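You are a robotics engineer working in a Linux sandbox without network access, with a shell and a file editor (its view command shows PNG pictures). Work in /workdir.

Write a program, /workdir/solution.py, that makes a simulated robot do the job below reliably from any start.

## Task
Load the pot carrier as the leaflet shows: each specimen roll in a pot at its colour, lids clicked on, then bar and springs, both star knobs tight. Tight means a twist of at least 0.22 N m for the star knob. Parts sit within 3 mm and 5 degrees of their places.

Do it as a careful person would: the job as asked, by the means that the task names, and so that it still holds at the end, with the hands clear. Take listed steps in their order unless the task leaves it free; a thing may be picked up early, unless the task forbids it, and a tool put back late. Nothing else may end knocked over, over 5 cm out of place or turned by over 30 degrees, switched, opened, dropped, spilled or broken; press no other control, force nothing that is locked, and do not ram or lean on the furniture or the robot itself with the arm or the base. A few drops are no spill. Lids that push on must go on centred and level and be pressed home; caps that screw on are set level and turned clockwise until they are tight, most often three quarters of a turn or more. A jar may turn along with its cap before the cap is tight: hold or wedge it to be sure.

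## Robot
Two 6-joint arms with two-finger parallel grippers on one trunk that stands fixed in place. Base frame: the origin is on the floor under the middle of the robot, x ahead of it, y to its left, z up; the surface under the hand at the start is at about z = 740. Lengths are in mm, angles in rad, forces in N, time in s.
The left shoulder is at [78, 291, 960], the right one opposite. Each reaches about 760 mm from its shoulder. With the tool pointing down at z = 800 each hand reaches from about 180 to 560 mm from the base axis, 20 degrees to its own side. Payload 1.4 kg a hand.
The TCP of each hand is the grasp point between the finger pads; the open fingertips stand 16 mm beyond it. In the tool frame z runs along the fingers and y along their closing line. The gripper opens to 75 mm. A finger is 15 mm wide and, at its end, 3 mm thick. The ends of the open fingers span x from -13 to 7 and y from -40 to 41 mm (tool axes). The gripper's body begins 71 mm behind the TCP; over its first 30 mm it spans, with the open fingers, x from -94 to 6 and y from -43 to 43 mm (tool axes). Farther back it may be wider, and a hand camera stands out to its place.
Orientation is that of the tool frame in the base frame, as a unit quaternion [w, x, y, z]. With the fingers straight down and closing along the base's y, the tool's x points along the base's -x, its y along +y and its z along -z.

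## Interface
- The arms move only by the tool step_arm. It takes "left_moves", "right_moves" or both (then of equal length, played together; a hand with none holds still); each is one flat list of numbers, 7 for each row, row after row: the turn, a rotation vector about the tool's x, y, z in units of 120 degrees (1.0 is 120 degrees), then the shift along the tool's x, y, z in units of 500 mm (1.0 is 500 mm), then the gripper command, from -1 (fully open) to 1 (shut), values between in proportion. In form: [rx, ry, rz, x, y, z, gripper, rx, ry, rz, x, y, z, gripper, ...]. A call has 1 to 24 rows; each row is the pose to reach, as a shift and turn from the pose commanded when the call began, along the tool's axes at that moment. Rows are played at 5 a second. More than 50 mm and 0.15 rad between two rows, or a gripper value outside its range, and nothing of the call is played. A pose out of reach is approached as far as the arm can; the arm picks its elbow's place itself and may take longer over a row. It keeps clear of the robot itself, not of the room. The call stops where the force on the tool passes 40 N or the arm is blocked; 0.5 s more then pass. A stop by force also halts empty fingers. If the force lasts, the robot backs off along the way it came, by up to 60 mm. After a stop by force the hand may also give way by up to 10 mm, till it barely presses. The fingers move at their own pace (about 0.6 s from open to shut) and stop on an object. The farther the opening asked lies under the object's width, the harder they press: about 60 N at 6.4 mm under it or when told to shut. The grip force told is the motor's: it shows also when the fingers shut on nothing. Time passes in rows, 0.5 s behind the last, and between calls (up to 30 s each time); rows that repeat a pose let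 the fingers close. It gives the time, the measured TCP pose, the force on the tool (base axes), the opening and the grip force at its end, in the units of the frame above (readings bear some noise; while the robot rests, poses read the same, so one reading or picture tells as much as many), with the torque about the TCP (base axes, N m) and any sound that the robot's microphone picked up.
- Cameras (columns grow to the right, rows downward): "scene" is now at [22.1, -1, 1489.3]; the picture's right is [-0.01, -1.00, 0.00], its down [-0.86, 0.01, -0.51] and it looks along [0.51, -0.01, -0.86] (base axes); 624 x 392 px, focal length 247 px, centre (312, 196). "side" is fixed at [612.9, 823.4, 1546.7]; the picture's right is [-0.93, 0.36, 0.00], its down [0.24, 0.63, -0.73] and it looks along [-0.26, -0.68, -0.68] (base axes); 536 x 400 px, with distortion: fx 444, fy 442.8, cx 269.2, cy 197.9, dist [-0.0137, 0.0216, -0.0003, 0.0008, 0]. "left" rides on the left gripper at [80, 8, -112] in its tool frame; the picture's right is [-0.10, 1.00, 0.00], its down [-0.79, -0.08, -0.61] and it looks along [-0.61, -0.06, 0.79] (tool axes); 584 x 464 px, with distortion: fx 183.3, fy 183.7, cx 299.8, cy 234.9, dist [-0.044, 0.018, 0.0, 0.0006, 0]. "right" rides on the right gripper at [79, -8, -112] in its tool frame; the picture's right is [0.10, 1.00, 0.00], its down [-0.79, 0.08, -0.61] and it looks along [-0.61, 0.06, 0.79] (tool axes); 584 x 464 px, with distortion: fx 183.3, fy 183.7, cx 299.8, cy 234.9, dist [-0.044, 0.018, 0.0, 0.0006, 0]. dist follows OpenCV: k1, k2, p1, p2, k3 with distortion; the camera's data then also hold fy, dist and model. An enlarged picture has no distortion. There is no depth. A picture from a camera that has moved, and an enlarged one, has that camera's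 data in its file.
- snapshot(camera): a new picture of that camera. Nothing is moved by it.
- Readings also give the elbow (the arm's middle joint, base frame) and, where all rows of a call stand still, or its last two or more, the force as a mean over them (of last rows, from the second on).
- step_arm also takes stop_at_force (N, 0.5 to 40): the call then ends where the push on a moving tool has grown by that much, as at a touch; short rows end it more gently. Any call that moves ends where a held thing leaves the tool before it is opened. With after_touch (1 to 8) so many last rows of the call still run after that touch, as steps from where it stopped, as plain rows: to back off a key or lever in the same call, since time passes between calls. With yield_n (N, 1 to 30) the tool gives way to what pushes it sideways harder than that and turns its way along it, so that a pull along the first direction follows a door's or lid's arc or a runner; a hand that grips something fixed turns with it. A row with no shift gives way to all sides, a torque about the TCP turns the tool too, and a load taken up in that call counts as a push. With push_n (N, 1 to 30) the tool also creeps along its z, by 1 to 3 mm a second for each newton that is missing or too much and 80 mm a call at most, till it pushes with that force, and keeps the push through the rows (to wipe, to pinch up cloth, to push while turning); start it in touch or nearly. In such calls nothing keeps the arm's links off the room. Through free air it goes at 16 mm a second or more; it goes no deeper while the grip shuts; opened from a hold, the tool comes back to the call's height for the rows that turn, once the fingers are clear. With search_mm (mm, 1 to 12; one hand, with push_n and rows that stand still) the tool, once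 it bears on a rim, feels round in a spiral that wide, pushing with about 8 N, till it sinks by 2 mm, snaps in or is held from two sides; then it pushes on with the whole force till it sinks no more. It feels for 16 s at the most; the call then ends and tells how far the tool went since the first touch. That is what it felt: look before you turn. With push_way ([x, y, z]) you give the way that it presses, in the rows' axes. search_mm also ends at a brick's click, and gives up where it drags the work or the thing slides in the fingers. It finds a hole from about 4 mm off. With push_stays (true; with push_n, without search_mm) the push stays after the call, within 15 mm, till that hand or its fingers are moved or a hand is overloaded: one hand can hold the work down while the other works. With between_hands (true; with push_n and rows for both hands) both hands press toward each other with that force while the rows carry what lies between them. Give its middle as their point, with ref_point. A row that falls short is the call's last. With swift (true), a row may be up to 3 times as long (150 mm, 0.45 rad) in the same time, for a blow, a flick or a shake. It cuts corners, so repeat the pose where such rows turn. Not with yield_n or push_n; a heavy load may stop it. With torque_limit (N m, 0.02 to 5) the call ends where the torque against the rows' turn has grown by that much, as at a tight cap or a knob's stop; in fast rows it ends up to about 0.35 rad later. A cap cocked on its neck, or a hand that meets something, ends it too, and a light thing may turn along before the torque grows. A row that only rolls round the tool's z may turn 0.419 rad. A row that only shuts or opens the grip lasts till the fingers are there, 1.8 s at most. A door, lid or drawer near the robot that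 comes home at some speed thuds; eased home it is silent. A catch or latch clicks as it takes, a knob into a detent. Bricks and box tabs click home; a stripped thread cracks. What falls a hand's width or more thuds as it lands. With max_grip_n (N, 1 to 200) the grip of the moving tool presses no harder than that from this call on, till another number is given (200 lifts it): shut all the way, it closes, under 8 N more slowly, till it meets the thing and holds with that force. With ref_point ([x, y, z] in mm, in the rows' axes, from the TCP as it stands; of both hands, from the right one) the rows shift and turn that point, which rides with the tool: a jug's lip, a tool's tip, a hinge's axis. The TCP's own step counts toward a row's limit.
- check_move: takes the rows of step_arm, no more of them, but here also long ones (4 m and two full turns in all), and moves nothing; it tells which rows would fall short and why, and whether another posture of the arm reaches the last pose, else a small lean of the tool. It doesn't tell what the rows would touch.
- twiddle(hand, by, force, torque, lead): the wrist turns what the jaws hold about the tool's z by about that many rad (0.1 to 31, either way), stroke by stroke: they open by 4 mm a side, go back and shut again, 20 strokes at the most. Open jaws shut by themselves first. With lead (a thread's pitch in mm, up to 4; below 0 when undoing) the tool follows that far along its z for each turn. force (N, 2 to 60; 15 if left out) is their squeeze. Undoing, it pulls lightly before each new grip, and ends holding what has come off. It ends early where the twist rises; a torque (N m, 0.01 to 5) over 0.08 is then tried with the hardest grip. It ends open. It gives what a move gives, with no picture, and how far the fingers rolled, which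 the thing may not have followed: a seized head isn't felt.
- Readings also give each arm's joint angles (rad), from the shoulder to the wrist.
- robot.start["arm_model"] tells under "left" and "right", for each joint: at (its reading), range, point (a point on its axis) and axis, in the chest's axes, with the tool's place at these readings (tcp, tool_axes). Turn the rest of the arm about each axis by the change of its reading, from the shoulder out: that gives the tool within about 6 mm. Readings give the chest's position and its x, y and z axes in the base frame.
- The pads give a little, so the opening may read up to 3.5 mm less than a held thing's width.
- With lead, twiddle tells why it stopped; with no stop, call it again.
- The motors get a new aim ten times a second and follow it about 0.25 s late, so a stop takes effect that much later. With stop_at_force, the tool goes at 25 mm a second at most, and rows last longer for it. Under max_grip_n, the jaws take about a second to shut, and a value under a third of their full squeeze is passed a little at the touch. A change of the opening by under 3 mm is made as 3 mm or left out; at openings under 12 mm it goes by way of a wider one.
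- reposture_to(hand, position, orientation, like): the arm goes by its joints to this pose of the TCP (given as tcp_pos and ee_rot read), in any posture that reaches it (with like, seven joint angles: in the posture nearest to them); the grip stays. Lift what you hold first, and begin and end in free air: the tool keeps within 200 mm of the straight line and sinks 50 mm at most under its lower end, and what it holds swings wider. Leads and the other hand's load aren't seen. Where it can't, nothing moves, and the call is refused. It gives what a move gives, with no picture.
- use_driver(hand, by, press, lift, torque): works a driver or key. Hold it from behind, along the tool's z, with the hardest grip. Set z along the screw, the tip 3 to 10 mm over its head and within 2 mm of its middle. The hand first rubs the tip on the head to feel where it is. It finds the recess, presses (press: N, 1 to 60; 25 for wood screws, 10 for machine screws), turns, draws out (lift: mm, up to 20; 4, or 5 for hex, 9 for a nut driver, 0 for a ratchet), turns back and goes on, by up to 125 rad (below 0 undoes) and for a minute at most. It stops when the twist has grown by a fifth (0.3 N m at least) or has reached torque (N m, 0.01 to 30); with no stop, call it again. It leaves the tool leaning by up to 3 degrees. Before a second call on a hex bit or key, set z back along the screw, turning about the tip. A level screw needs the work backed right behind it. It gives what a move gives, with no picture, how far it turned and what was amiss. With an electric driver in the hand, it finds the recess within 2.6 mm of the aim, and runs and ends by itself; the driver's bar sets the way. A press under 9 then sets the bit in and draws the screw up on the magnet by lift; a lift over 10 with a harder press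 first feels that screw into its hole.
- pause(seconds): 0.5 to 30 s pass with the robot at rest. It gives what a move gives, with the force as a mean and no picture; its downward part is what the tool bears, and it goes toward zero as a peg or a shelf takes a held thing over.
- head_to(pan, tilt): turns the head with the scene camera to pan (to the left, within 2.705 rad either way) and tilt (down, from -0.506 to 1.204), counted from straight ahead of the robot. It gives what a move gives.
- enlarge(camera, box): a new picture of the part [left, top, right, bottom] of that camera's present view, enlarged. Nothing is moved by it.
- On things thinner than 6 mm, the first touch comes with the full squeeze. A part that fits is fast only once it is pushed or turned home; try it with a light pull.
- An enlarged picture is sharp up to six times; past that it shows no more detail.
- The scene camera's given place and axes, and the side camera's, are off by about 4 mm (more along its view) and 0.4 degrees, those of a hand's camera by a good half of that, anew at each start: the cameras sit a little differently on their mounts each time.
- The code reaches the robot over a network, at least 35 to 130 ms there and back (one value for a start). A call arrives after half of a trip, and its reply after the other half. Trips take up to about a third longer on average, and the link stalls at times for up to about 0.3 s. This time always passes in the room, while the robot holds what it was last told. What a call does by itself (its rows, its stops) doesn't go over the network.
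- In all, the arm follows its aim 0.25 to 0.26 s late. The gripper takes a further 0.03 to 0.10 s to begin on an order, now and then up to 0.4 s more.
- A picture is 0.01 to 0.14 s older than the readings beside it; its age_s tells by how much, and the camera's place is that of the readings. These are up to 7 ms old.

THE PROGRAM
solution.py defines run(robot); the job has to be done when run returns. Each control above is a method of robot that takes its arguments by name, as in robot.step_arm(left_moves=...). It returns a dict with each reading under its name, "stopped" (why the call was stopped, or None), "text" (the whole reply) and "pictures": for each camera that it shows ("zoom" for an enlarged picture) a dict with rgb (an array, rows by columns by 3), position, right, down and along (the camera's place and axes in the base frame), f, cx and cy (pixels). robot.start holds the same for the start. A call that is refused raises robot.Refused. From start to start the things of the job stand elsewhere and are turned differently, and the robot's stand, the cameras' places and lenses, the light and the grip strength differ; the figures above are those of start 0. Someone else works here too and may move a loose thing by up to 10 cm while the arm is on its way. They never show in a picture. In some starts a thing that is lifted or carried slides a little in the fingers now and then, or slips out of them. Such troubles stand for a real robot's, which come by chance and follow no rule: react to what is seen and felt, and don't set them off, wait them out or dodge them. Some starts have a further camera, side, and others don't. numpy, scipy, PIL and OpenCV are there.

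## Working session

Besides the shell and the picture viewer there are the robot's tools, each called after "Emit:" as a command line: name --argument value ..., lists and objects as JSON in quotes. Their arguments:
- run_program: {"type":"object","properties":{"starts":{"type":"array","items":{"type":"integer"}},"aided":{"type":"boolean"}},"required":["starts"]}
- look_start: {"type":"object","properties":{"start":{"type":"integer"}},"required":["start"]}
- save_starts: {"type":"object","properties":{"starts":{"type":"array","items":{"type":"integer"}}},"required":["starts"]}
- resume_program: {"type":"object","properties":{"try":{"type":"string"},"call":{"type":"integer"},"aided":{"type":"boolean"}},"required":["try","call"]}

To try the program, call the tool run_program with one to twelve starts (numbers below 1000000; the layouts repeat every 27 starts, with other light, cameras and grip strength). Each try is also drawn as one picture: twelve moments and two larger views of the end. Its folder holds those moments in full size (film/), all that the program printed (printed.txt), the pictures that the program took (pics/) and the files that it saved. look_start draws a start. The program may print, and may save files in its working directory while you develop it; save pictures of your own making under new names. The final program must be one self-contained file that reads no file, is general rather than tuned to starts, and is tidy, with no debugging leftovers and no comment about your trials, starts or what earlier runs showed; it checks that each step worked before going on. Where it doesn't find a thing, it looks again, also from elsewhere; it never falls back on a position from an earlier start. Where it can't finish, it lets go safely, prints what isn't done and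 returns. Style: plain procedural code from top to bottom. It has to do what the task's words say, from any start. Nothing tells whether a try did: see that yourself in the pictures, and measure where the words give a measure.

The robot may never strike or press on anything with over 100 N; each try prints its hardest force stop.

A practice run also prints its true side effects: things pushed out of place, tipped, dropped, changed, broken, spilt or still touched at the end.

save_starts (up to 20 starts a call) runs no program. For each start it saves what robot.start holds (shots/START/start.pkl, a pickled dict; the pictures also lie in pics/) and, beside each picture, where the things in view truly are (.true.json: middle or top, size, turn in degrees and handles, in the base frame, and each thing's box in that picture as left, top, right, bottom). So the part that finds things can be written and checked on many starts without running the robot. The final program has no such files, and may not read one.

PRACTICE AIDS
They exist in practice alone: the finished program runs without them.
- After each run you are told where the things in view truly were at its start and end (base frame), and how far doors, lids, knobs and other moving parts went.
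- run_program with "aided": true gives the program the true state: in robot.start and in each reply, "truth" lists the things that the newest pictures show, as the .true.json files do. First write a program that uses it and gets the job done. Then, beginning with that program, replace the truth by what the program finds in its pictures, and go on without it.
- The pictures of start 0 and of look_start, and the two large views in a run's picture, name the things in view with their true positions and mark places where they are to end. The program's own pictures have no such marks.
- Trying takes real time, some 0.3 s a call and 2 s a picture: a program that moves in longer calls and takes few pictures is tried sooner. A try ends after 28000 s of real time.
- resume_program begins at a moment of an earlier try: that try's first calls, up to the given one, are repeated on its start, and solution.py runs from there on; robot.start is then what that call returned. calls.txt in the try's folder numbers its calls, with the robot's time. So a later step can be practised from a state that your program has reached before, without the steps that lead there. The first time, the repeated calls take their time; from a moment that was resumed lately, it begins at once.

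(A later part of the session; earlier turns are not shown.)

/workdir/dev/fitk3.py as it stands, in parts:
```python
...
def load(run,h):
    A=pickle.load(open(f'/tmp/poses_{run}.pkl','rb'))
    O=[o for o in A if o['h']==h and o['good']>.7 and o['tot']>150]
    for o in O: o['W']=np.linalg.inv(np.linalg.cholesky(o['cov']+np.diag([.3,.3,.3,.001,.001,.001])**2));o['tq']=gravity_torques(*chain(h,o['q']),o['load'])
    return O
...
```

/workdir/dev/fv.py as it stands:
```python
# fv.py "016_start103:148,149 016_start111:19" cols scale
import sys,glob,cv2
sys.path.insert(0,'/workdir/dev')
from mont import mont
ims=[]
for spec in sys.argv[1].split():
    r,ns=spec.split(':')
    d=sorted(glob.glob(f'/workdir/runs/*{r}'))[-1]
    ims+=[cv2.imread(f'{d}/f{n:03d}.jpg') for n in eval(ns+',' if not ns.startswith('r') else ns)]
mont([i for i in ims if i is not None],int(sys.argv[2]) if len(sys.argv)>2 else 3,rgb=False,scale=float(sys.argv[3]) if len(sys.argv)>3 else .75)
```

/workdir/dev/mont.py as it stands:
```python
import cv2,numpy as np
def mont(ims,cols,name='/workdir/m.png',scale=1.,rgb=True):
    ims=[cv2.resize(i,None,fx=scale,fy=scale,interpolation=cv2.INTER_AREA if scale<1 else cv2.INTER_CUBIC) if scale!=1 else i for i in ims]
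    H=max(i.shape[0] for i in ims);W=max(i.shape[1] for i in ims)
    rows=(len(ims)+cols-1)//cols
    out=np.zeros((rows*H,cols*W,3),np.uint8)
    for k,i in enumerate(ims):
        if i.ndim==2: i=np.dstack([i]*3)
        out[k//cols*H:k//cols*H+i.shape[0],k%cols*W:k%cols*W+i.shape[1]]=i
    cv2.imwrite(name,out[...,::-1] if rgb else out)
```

Emit:
run_program --starts '[104,111,34]'

```text
start 104: the program ran to its end; ended at 674 s after 352 calls; force stops 1, the hardest at 106 N; side effects: wf roll on the floor; picture: runs/017_start104/film.png
truly, at the start (base frame, mm): small test pot middle [180.0, 653.0, 780.0], turned 101.0 degrees; red specimen roll middle [166.0, 457.0, 772.0], turned -97.0 degrees; small test pot middle [191.0, 539.0, 780.0], turned -79.0 degrees; yellow specimen roll middle [127.0, 494.0, 772.0], turned -132.0 degrees; small test pot middle [309.0, 751.0, 780.0], turned 173.0 degrees; green specimen roll middle [284.0, 522.0, 772.0], turned 22.0 degrees; small test pot middle [428.0, 550.0, 780.0], turned 138.0 degrees; blue specimen roll middle [83.0, 564.0, 772.0], turned 169.0 degrees; clamp bar middle [375.0, 255.0, 747.0], turned -39.0 degrees; clamp spring middle [547.0, 59.0, 750.0], turned -121.0 degrees; clamp spring middle [628.0, 58.0, 750.0], turned 31.0 degrees; test pot lid middle [566.0, 192.0, 748.0], turned 5.0 degrees; test pot lid middle [706.0, 94.0, 748.0], turned 48.0 degrees; test pot lid middle [759.0, 354.0, 748.0], turned 174.0 degrees; test pot lid middle [742.0, 191.0, 748.0], turned 91.0 degrees; star knob middle [624.0, 128.0, 752.0], turned -128.0 degrees
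truly, at the end (base frame, mm): small test pot middle [162.0, 629.0, 763.0], turned 76.0 degrees; red specimen roll middle [167.0, 454.0, 772.0], turned -93.0 degrees; small test pot middle [149.0, 491.0, 763.0], turned -44.0 degrees; yellow specimen roll middle [-116.0, 429.0, 16.0], turned 153.0 degrees; small test pot middle [309.0, 751.0, 780.0], turned 173.0 degrees; green specimen roll middle [284.0, 522.0, 772.0], turned 22.0 degrees; small test pot middle [428.0, 550.0, 780.0], turned 138.0 degrees; blue specimen roll middle [83.0, 564.0, 772.0], turned 169.0 degrees; clamp bar middle [375.0, 255.0, 747.0], turned -39.0 degrees; clamp spring middle [547.0, 59.0, 750.0], turned -121.0 degrees; clamp spring middle [628.0, 58.0, 750.0], turned 31.0 degrees; test pot lid middle [566.0, 192.0, 748.0], turned 5.0 degrees; test pot lid middle [706.0, 94.0, 748.0], turned 48.0 degrees; test pot lid middle [759.0, 354.0, 748.0], turned 174.0 degrees; test pot lid middle [742.0, 191.0, 748.0], turned 91.0 degrees; star knob middle [624.0, 128.0, 752.0], turned -128.0 degrees
Mishap: cannot find: red roll
Mishap: the pot 3 is not where it was
Mishap: the pot 4 is not where it was
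Mishap: the fingers did not get round the pot 2
Mishap: the pot 1 is not where it was
Mishap: the pot 3 is not where it was
Mishap: the left arm was stopped on its way
Mishap: the fingers did not get round the pot 2
Not done: pot 1 of 4 is not loaded; pot 2 of 4 is not loaded

start 111: the program ran to its end; ended at 228 s after 132 calls; force stops 0; side effects: none; picture: runs/017_start111/film.png
truly, at the start (base frame, mm): small test pot middle [595.0, 323.0, 780.0], turned -150.0 degrees; red specimen roll middle [436.0, 94.0, 772.0], turned 1.0 degrees; small test pot middle [520.0, 200.0, 780.0], turned -8.0 degrees; yellow specimen roll middle [330.0, 195.0, 772.0], turned -16.0 degrees; small test pot middle [738.0, 231.0, 780.0], turned -76.0 degrees; green specimen roll middle [334.0, 80.0, 772.0], turned 95.0 degrees; small test pot middle [638.0, 106.0, 780.0], turned 88.0 degrees; blue specimen roll middle [511.0, 114.0, 772.0], turned -74.0 degrees; clamp bar middle [417.0, -134.0, 747.0], turned -86.0 degrees; clamp spring middle [475.0, -403.0, 750.0], turned -134.0 degrees; clamp spring middle [326.0, -434.0, 750.0], turned -61.0 degrees; test pot lid middle [509.0, -312.0, 748.0], turned -108.0 degrees; test pot lid middle [537.0, -452.0, 748.0], turned -166.0 degrees; test pot lid middle [670.0, -391.0, 748.0], turned -2.0 degrees; test pot lid middle [790.0, -387.0, 748.0], turned 161.0 degrees; star knob middle [401.0, -399.0, 752.0], turned -164.0 degrees
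truly, at the end (base frame, mm): small test pot middle [595.0, 323.0, 780.0], turned -150.0 degrees; red specimen roll middle [436.0, 94.0, 772.0], turned 1.0 degrees; small test pot middle [550.0, -208.0, 792.0], turned -97.0 degrees; yellow specimen roll middle [330.0, 195.0, 772.0], turned -16.0 degrees; small test pot middle [738.0, 231.0, 780.0], turned -76.0 degrees; green specimen roll middle [334.0, 80.0, 772.0], turned 95.0 degrees; small test pot middle [638.0, 106.0, 780.0], turned 88.0 degrees; blue specimen roll middle [511.0, 114.0, 772.0], turned -74.0 degrees; clamp bar middle [417.0, -134.0, 747.0], turned -86.0 degrees; clamp spring middle [475.0, -403.0, 750.0], turned -134.0 degrees; clamp spring middle [326.0, -434.0, 750.0], turned -61.0 degrees; test pot lid middle [509.0, -312.0, 748.0], turned -108.0 degrees; test pot lid middle [537.0, -452.0, 748.0], turned -166.0 degrees; test pot lid middle [670.0, -391.0, 748.0], turned -2.0 degrees; test pot lid middle [790.0, -387.0, 748.0], turned 161.0 degrees; star knob middle [401.0, -399.0, 752.0], turned -164.0 degrees
Not done: pot 2 of 4 is not loaded; pot 3 of 4 is not loaded

start 34: the program ran to its end; ended at 143 s after 86 calls; force stops 0; side effects: none; picture: runs/017_start34/film.png
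truly, at the start (base frame, mm): small test pot middle [60.0, 684.0, 780.0], turned 43.0 degrees; red specimen roll middle [160.0, 548.0, 772.0], turned -1.0 degrees; small test pot middle [180.0, 663.0, 780.0], turned 71.0 degrees; yellow specimen roll middle [-17.0, 587.0, 772.0], turned 26.0 degrees; small test pot middle [204.0, 829.0, 780.0], turned -20.0 degrees; green specimen roll middle [225.0, 500.0, 772.0], turned 150.0 degrees; small test pot middle [273.0, 576.0, 780.0], turned -134.0 degrees; blue specimen roll middle [84.0, 589.0, 772.0], turned 136.0 degrees; clamp bar middle [354.0, 311.0, 747.0], turned -45.0 degrees; clamp spring middle [466.0, 263.0, 750.0], turned 8.0 degrees; clamp spring middle [584.0, 65.0, 750.0], turned -2.0 degrees; test pot lid middle [559.0, 228.0, 748.0], turned -114.0 degrees; test pot lid middle [776.0, 143.0, 748.0], turned -47.0 degrees; test pot lid middle [616.0, 333.0, 748.0], turned 174.0 degrees; test pot lid middle [718.0, 197.0, 748.0], turned -58.0 degrees; star knob middle [443.0, 114.0, 752.0], turned -41.0 degrees
truly, at the end (base frame, mm): small test pot middle [500.0, 348.0, 792.0], turned -82.0 degrees; red specimen roll middle [160.0, 548.0, 772.0], turned -1.0 degrees; small test pot middle [180.0, 663.0, 780.0], turned 71.0 degrees; yellow specimen roll middle [-17.0, 587.0, 772.0], turned 26.0 degrees; small test pot middle [204.0, 829.0, 780.0], turned -20.0 degrees; green specimen roll middle [225.0, 500.0, 772.0], turned 150.0 degrees; small test pot middle [273.0, 576.0, 780.0], turned -134.0 degrees; blue specimen roll middle [84.0, 589.0, 772.0], turned 136.0 degrees; clamp bar middle [354.0, 311.0, 747.0], turned -45.0 degrees; clamp spring middle [466.0, 263.0, 750.0], turned 8.0 degrees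; clamp spring middle [584.0, 65.0, 750.0], turned -2.0 degrees; test pot lid middle [559.0, 228.0, 748.0], turned -114.0 degrees; test pot lid middle [776.0, 143.0, 748.0], turned -47.0 degrees; test pot lid middle [616.0, 333.0, 748.0], turned 174.0 degrees; test pot lid middle [718.0, 197.0, 748.0], turned -58.0 degrees; star knob middle [443.0, 114.0, 752.0], turned -41.0 degrees
Not done: pot 2 of 4 is not loaded; pot 3 of 4 is not loaded
```

```bash
cd /workdir && grep -v -E "^   (settle|in hand|look|head)" runs/017_start104/log.txt | cut -c1-210 | head -70; ls runs/017_start104/c*.png
```

```text
  found red roll False None
  found yellow roll False None
  found blue roll False None
  found pot 3 False None
  found pot 4 False None
   way 0.5 [[-53.0, 494.0, 1020.0], [-53.0, 494.0, 1020.0], [277.0, 420.0, 1009.0], [277.0, 420.0, 1009.0]]
   way 0.47 [[280.0, 425.0, 1009.0], [280.0, 425.0, 1009.0], [362.0, 368.0, 947.0], [362.0, 368.0, 947.0]]
   way 0.47 [[363.0, 367.0, 944.0], [363.0, 367.0, 944.0], [389.0, 340.0, 935.0], [389.0, 340.0, 935.0]]
  calibrated left [-0.25  0.37 -0.12 -0.9   1.23 -0.13] [ 1.37 -0.05  3.51  0.    0.   -0.  ] [-0.14 -4.89 -0.36]
   way 0.47 [[390.0, 340.0, 936.0], [390.0, 340.0, 936.0], [-54.0, 495.0, 1019.0], [-54.0, 495.0, 1019.0]]
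   way 0.51 [[-54.0, -494.0, 1019.0], [-54.0, -494.0, 1019.0], [349.0, -37.0, 1008.0], [349.0, -37.0, 1008.0]]
   way 0.48 [[354.0, -26.0, 1008.0], [354.0, -26.0, 1008.0], [295.0, 85.0, 949.0], [295.0, 85.0, 949.0]]
   way 0.47 [[295.0, 83.0, 947.0], [295.0, 83.0, 947.0], [255.0, 104.0, 940.0], [255.0, 104.0, 940.0]]
  calibrated right [-0.72 -0.16 -0.06 -2.72  1.71 -3.89] [ 2.34 -2.32 -4.   -0.   -0.   -0.  ] [-12.55  -3.74  -3.3 ]
   way 0.47 [[257.0, 105.0, 940.0], [257.0, 105.0, 940.0], [-54.0, -495.0, 1019.0], [-54.0, -495.0, 1019.0]]
   way 0.46 [[-55.0, 494.0, 1021.0], [-55.0, 494.0, 1021.0], [87.0, 508.0, 920.0], [87.0, 508.0, 920.0]]
  found red roll False None
  found yellow roll (array([131.01, 494.33, 771.5 ]), 0) None
  found blue roll (array([ 87.41, 564.03, 771.5 ]), 0) None
  found pot 3 (array([194.56, 537.42, 780.  ]), 0) None
  found pot 4 False None
   way 0.46 [[87.0, 504.0, 919.0], [87.0, 504.0, 919.0], [223.0, 665.0, 918.0], [223.0, 665.0, 918.0]]
  found red roll False None
  found pot 4 (array([184.26, 650.74, 780.  ]), 0) None
   way 0.46 [[224.0, 662.0, 918.0], [224.0, 662.0, 918.0], [177.0, 393.0, 920.0], [177.0, 393.0, 920.0]]
   call 64 t 124.5 left 24 {} F [0.4, 0.0, 0.4] M [0.03, -0.02, 0.04] w 75.0 0.0 None ["left hand out of reach, approached as far as the arm can: row 23 (row 23: the arm would meet the robot's body; short by 4.
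   call 65 t 125.4 left 5 {} F [0.6, 0.9, 0.8] M [-0.01, -0.03, 0.02] w 75.0 0.0 None ["left hand out of reach, approached as far as the arm can: row 1 (row 1: the arm would meet the robot's body; short by 5.0 
  found red roll False None
   way 0.46 [[187.0, 409.0, 930.0], [187.0, 409.0, 930.0], [337.0, 544.0, 917.0], [337.0, 544.0, 917.0]]
  found red roll False None
   way 0.46 [[338.0, 554.0, 930.0], [338.0, 554.0, 930.0], [300.0, 298.0, 918.0], [300.0, 298.0, 918.0]]
  found red roll False None
   way 0.46 [[301.0, 310.0, 918.0], [301.0, 310.0, 918.0], [460.0, 430.0, 913.0], [460.0, 430.0, 913.0]]
  found red roll False None
   way 0.46 [[467.0, 427.0, 922.0], [467.0, 427.0, 922.0], [441.0, 179.0, 913.0], [441.0, 179.0, 913.0]]
  found red roll False None
   way 0.46 [[436.0, 187.0, 915.0], [436.0, 187.0, 915.0], [563.0, 310.0, 911.0], [563.0, 310.0, 911.0]]
   call 80 t 159.3 left 24 {} F [0.0, 0.1, 0.0] M [0.0, 0.0, -0.01] w 75.0 0.0 None ['left hand out of reach, approached as far as the arm can: row 19 (row 19: joint 4 at its end (1 is at the shoulder); short b
  found red roll False None
   way 0.46 [[568.0, 292.0, 918.0], [568.0, 292.0, 918.0], [518.0, 80.0, 910.0], [518.0, 80.0, 910.0]]
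   call 83 t 162.7 left 14 {} F [1.3, -0.6, -1.5] M [0.02, 0.02, -0.02] w 75.0 0.0 None ["left hand out of reach, approached as far as the arm can: row 1 (row 1: the arm can't take that pose from this posture; 
  found red roll False None
   way 0.46 [[570.0, 289.0, 920.0], [570.0, 289.0, 920.0], [554.0, 216.0, 909.0], [554.0, 216.0, 909.0]]
   call 86 t 166.8 left 15 {} F [0.5, 0.3, 0.7] M [0.03, 0.0, 0.0] w 75.0 0.1 None ["left hand out of reach, approached as far as the arm can: row 5 (row 5: the arm can't take that pose from this posture; short
  found red roll False None
   way 0.61 [[549.0, 461.0, 936.0], [512.0, 449.0, 991.0], [-54.0, 495.0, 1019.0], [-54.0, 495.0, 1019.0]]
   call 89 t 171.1 left 24 {} F [-0.5, 0.3, 1.1] M [-0.02, -0.04, 0.02] w 75.0 0.1 None ["left hand out of reach, approached as far as the arm can: row 5 (row 5: the arm can't take that pose from this posture; 
  found red roll False None
   way 0.48 [[-23.0, 506.0, 958.0], [-23.0, 506.0, 958.0], [-54.0, 495.0, 1019.0], [-54.0, 495.0, 1019.0]]
  found red roll False None
MISHAP cannot find: red roll 190.0 {'call': 34, 'pic': 72}
   way 0.48 [[-32.0, 501.0, 959.0], [-32.0, 501.0, 959.0], [-54.0, 495.0, 1019.0], [-54.0, 495.0, 1019.0]]
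  found red roll False None
   way 0.46 [[-40.0, 495.0, 961.0], [-40.0, 495.0, 961.0], [85.0, 503.0, 919.0], [85.0, 503.0, 919.0]]
  found red roll (array([168.27, 455.66, 771.5 ]), 0) None
fetch pot 3 [194.29 537.24 780.  ] 0 0.21 left [ 0. 15.] False
   way 0.43 [[82.0, 531.0, 863.0], [82.0, 531.0, 863.0], [185.0, 527.0, 874.0], [185.0, 527.0, 874.0]]
MISHAP the pot 3 is not where it was 213.8 {'call': 38, 'pic': 87}
   way 0.43 [[183.0, 565.0, 815.0], [184.0, 565.0, 849.0], [-54.0, 495.0, 1019.0], [-54.0, 495.0, 1019.0]]
  found pot 3 (array([411.53, 510.47, 763.  ]), 90) [194.18 536.86 780.  ]
   way 0.46 [[2.0, 478.0, 989.0], [2.0, 478.0, 989.0], [394.0, 444.0, 912.0], [394.0, 444.0, 912.0]]
   way 0.45 [[367.0, 521.0, 890.0], [367.0, 521.0, 890.0], [343.0, 530.0, 913.0], [343.0, 530.0, 913.0]]
  found pot 3 (array([196.2, 527.1, 780. ]), 0) [411.53 510.47 763.  ]
fetch pot 4 [183.49 651.98 780.  ] 0 0.21 left [ 0. 15.] False
   way 0.44 [[323.0, 577.0, 894.0], [323.0, 577.0, 894.0], [177.0, 640.0, 874.0], [177.0, 640.0, 874.0]]
MISHAP the pot 4 is not where it was 251.4 {'call': 44, 'pic': 100}
   way 0.43 [[175.0, 633.0, 859.0], [175.0, 633.0, 859.0], [-54.0, 495.0, 1019.0], [-54.0, 495.0, 1019.0]]
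  found pot 2 (array([505.8 , 650.92, 763.  ]), 90) [314.42 749.88 780.  ]
  found pot 4 (array([411.6 , 510.67, 763.  ]), 90) [183.51 651.97 780.  ]
   way 0.46 [[17.0, 467.0, 996.0], [17.0, 467.0, 996.0], [394.0, 444.0, 913.0], [394.0, 444.0, 913.0]]
runs/017_start104/c014.png
runs/017_start104/c040.png
runs/017_start104/c042.png
runs/017_start104/c044.png
runs/017_start104/c046.png
runs/017_start104/c048.png
runs/017_start104/c050.png
runs/017_start104/c052.png
runs/017_start104/c054.png
runs/017_start104/c056.png
runs/017_start104/c058.png
runs/017_start104/c065.png
runs/017_start104/c072.png
runs/017_start104/c079.png
runs/017_start104/c081.png
runs/017_start104/c094.png
runs/017_start104/c098.png
runs/017_start104/c107.png
runs/017_start104/c111.png
runs/017_start104/c115.png
runs/017_start104/c128.png
runs/017_start104/c141.png
runs/017_start104/c145.png
runs/017_start104/c154.png
runs/017_start104/c158.png
runs/017_start104/c162.png
runs/017_start104/c164.png
runs/017_start104/c166.png
runs/017_start104/c168.png
runs/017_start104/c170.png
runs/017_start104/c172.png
runs/017_start104/c174.png
runs/017_start104/c176.png
runs/017_start104/c178.png
runs/017_start104/c180.png
runs/017_start104/c182.png
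runs/017_start104/c189.png
runs/017_start104/c196.png
runs/017_start104/c200.png
runs/017_start104/c204.png
```

View /workdir/runs/017_start104/film.png

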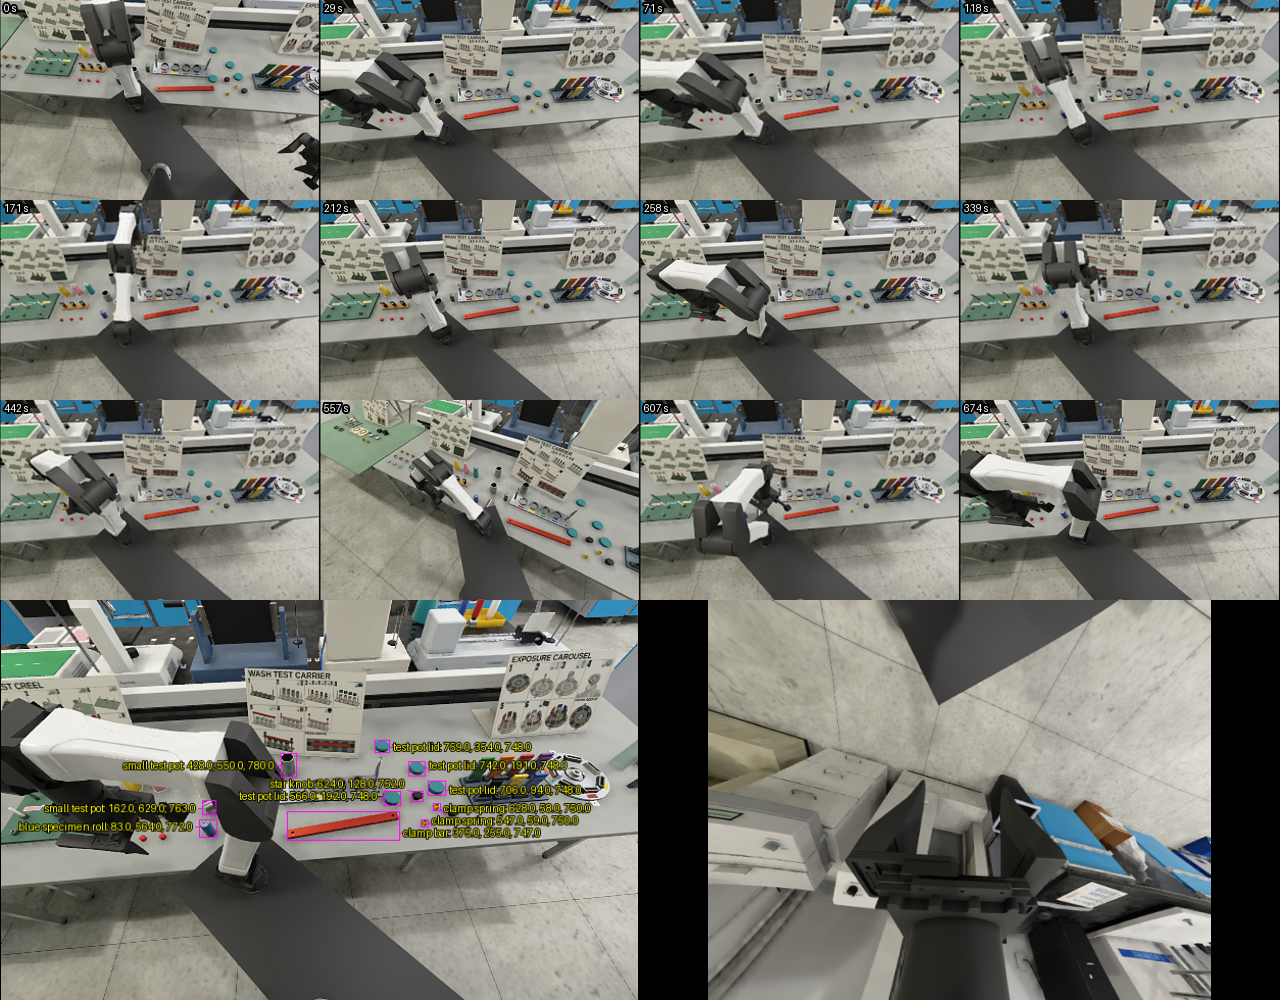

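```bash
cd /workdir && grep -E "call (64|65|80|83) " runs/017_start104/log.txt | cut -c90-620; awk '$1>=61 && $1<=90 {printf "%s t%s aim %.1f %.1f %.1f %.1f | read %.1f %.1f %.1f %.1f | goal %.1f %.1f %.1f %.1f | sag %.1f %.1f %.1f %.1f\n",$1,$2,$6,$7,$8,$9,$12,$13,$14,$15,$18,$19,$20,$21,$24,$25,$26,$27}' runs/017_start104/joints.txt; python3 -c "
import numpy as np;print(np.degrees(-np.arctan2(245,60)))"; python3 - <<'E'
import pickle
S=pickle.load(open('/workdir/shots/0/start.pkl','rb'))
for j in S['arm_model']['left']['joints'] if 'joints' in S['arm_model']['left'] else S['arm_model']['left']: print(j)
E
```

```text
eft hand out of reach, approached as far as the arm can: row 23 (row 23: the arm would meet the robot's body; short by 4.0 mm and 0.0 rad)"]
eft hand out of reach, approached as far as the arm can: row 1 (row 1: the arm would meet the robot's body; short by 5.0 mm and 0.0 rad)"]
t hand out of reach, approached as far as the arm can: row 19 (row 19: joint 4 at its end (1 is at the shoulder); short by 6.0 mm and 0.017 rad)']
"left hand out of reach, approached as far as the arm can: row 1 (row 1: the arm can't take that pose from this posture; short by 20.0 mm and 0.035 rad)"]
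61 t117.5 aim 65.7 25.6 -4.5 -35.0 | read 65.7 25.4 -4.3 -34.9 | goal 66.0 25.2 -4.2 -35.1 | sag -0.0 0.2 -0.0 -0.1
64 t124.5 aim 39.3 -28.6 47.5 -32.3 | read 40.4 -26.4 45.2 -32.3 | goal 38.2 -30.9 49.7 -32.1 | sag 0.1 -0.0 0.1 -0.2
65 t125.4 aim 38.0 -31.3 50.0 -32.1 | read 40.4 -26.4 45.2 -32.3 | goal 38.2 -30.9 49.7 -32.1 | sag 0.1 -0.0 0.1 -0.2
68 t132.0 aim 40.6 16.8 7.5 -38.1 | read 42.8 20.4 0.1 -34.1 | goal 41.6 18.9 5.2 -37.8 | sag -1.3 -2.4 2.5 -0.1
71 t139.2 aim -2.2 -12.2 40.6 -43.1 | read 3.2 -9.1 35.7 -40.9 | goal 0.2 -8.4 35.5 -40.3 | sag -2.1 -3.5 4.9 -2.5
74 t146.4 aim 14.6 28.0 -7.0 -34.8 | read 17.8 31.8 -15.2 -30.6 | goal 18.4 30.7 -11.5 -32.9 | sag -4.1 -3.1 4.7 -2.1
77 t152.6 aim -20.6 21.8 3.1 -39.1 | read -15.8 24.1 -2.2 -35.7 | goal -16.7 25.9 -4.3 -35.2 | sag -3.6 -3.8 7.1 -3.8
80 t159.3 aim -2.1 56.1 -53.9 -15.9 | read -0.1 64.5 -73.5 -5.0 | goal 1.8 58.3 -59.3 -12.8 | sag -4.1 -2.5 5.6 -3.4
83 t162.7 aim -27.8 57.0 -58.8 -14.8 | read -0.5 64.2 -73.5 -5.4 | goal -24.6 62.3 -67.1 -8.8 | sag -2.9 -4.9 8.1 -5.8
86 t166.8 aim -14.6 50.1 -45.5 -22.4 | read 18.6 62.5 -73.8 -6.2 | goal -8.9 56.7 -56.2 -14.1 | sag -5.3 -6.3 10.5 -8.2
89 t171.1 aim 20.6 33.3 -37.9 -17.5 | read 37.1 55.1 -67.5 -10.8 | goal 120.9 -0.5 5.1 -4.6 | sag -7.7 -8.7 12.9 -10.6
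90 t176.5 aim 97.5 -2.2 8.6 -15.4 | read 102.2 0.5 14.0 -25.7 | goal 120.9 -0.5 5.1 -4.6 | sag -7.7 -8.7 12.9 -10.6
-76.23921488820876
at
range
point
axis
slides
tcp
tool_axes
```

```bash
cd /workdir/dev && python3 fv.py "017_start104:39,40,43,44,80,81" 3 0.8
```

```text
(no output)
```

View /workdir/m.png

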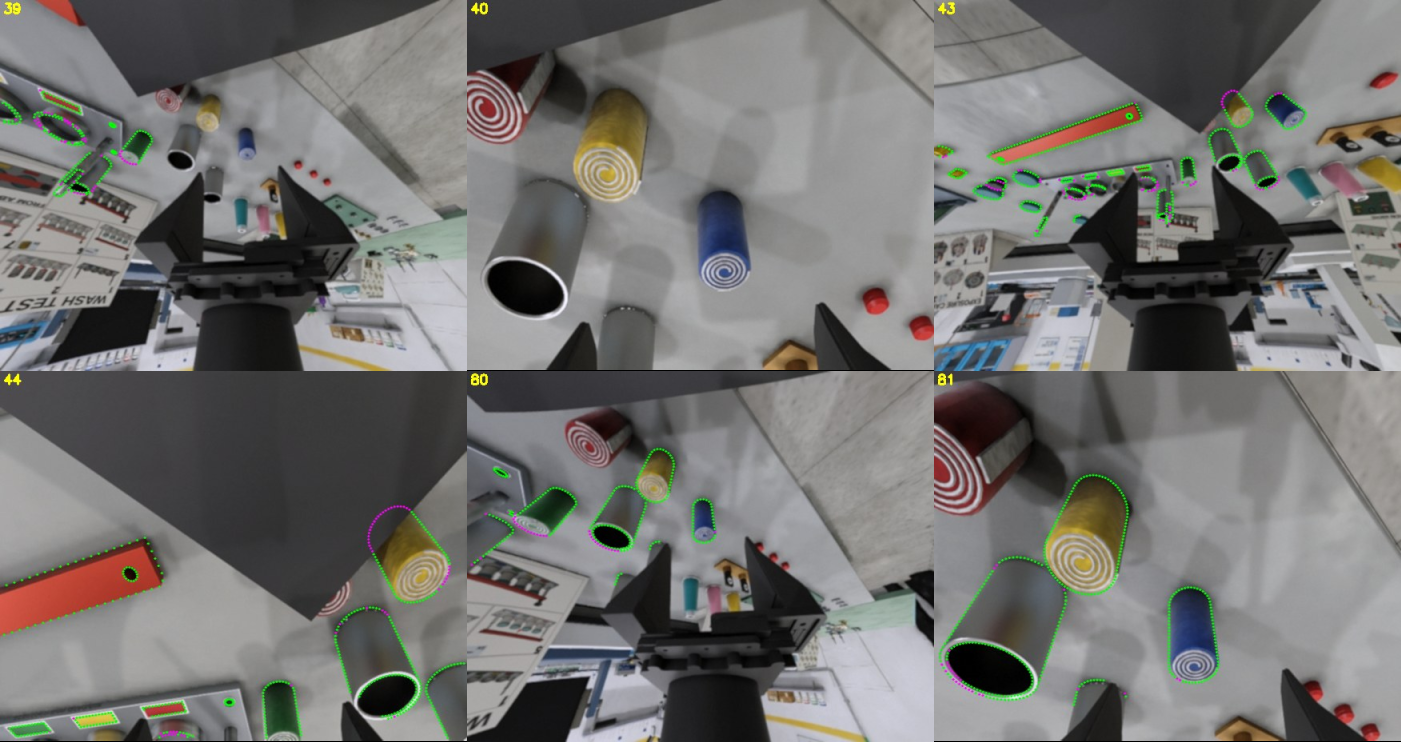

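```bash
cd /workdir && wc -l src/*.py dev/*.py
```

```text
   158 src/a_geometry.py
   134 src/b_models.py
   447 src/c_estimate.py
   207 src/d_search.py
   350 src/e_plan.py
   211 src/f_motion.py
   185 src/g_survey.py
   220 src/h_handle.py
   241 src/i_job.py
     9 dev/ba2.py
    18 dev/barr.py
    15 dev/cand.py
    19 dev/cars.py
    11 dev/clut.py
    63 dev/debug.py
    17 dev/det.py
    14 dev/det2.py
    25 dev/exp1.py
    44 dev/exp2.py
    29 dev/exp3.py
    20 dev/exp4.py
    24 dev/exp5.py
    27 dev/exp6.py
    44 dev/exp_base.py
    28 dev/feat.py
    45 dev/fing.py
    29 dev/fitk.py
    36 dev/fitk2.py
    67 dev/fitk3.py
    18 dev/fitk4.py
    18 dev/fitk5.py
    10 dev/fv.py
    30 dev/geo0.py
     9 dev/geo1.py
    69 dev/geo2.py
    20 dev/gview.py
    16 dev/gview2.py
    15 dev/hub.py
    17 dev/k0.py
    53 dev/kin.py
    11 dev/knoblog.py
    32 dev/lay2.py
    50 dev/lib.py
    18 dev/lint.py
    15 dev/lying.py
    10 dev/mont.py
    11 dev/plan2.py
    49 dev/plantest.py
    33 dev/poses.py
    10 dev/runstat.py
     8 dev/rv.py
   104 dev/sfm.py
    14 dev/t1.py
     3 dev/v1.py
    19 dev/v2.py
     8 dev/v3.py
    12 dev/v4.py
  3419 total
```

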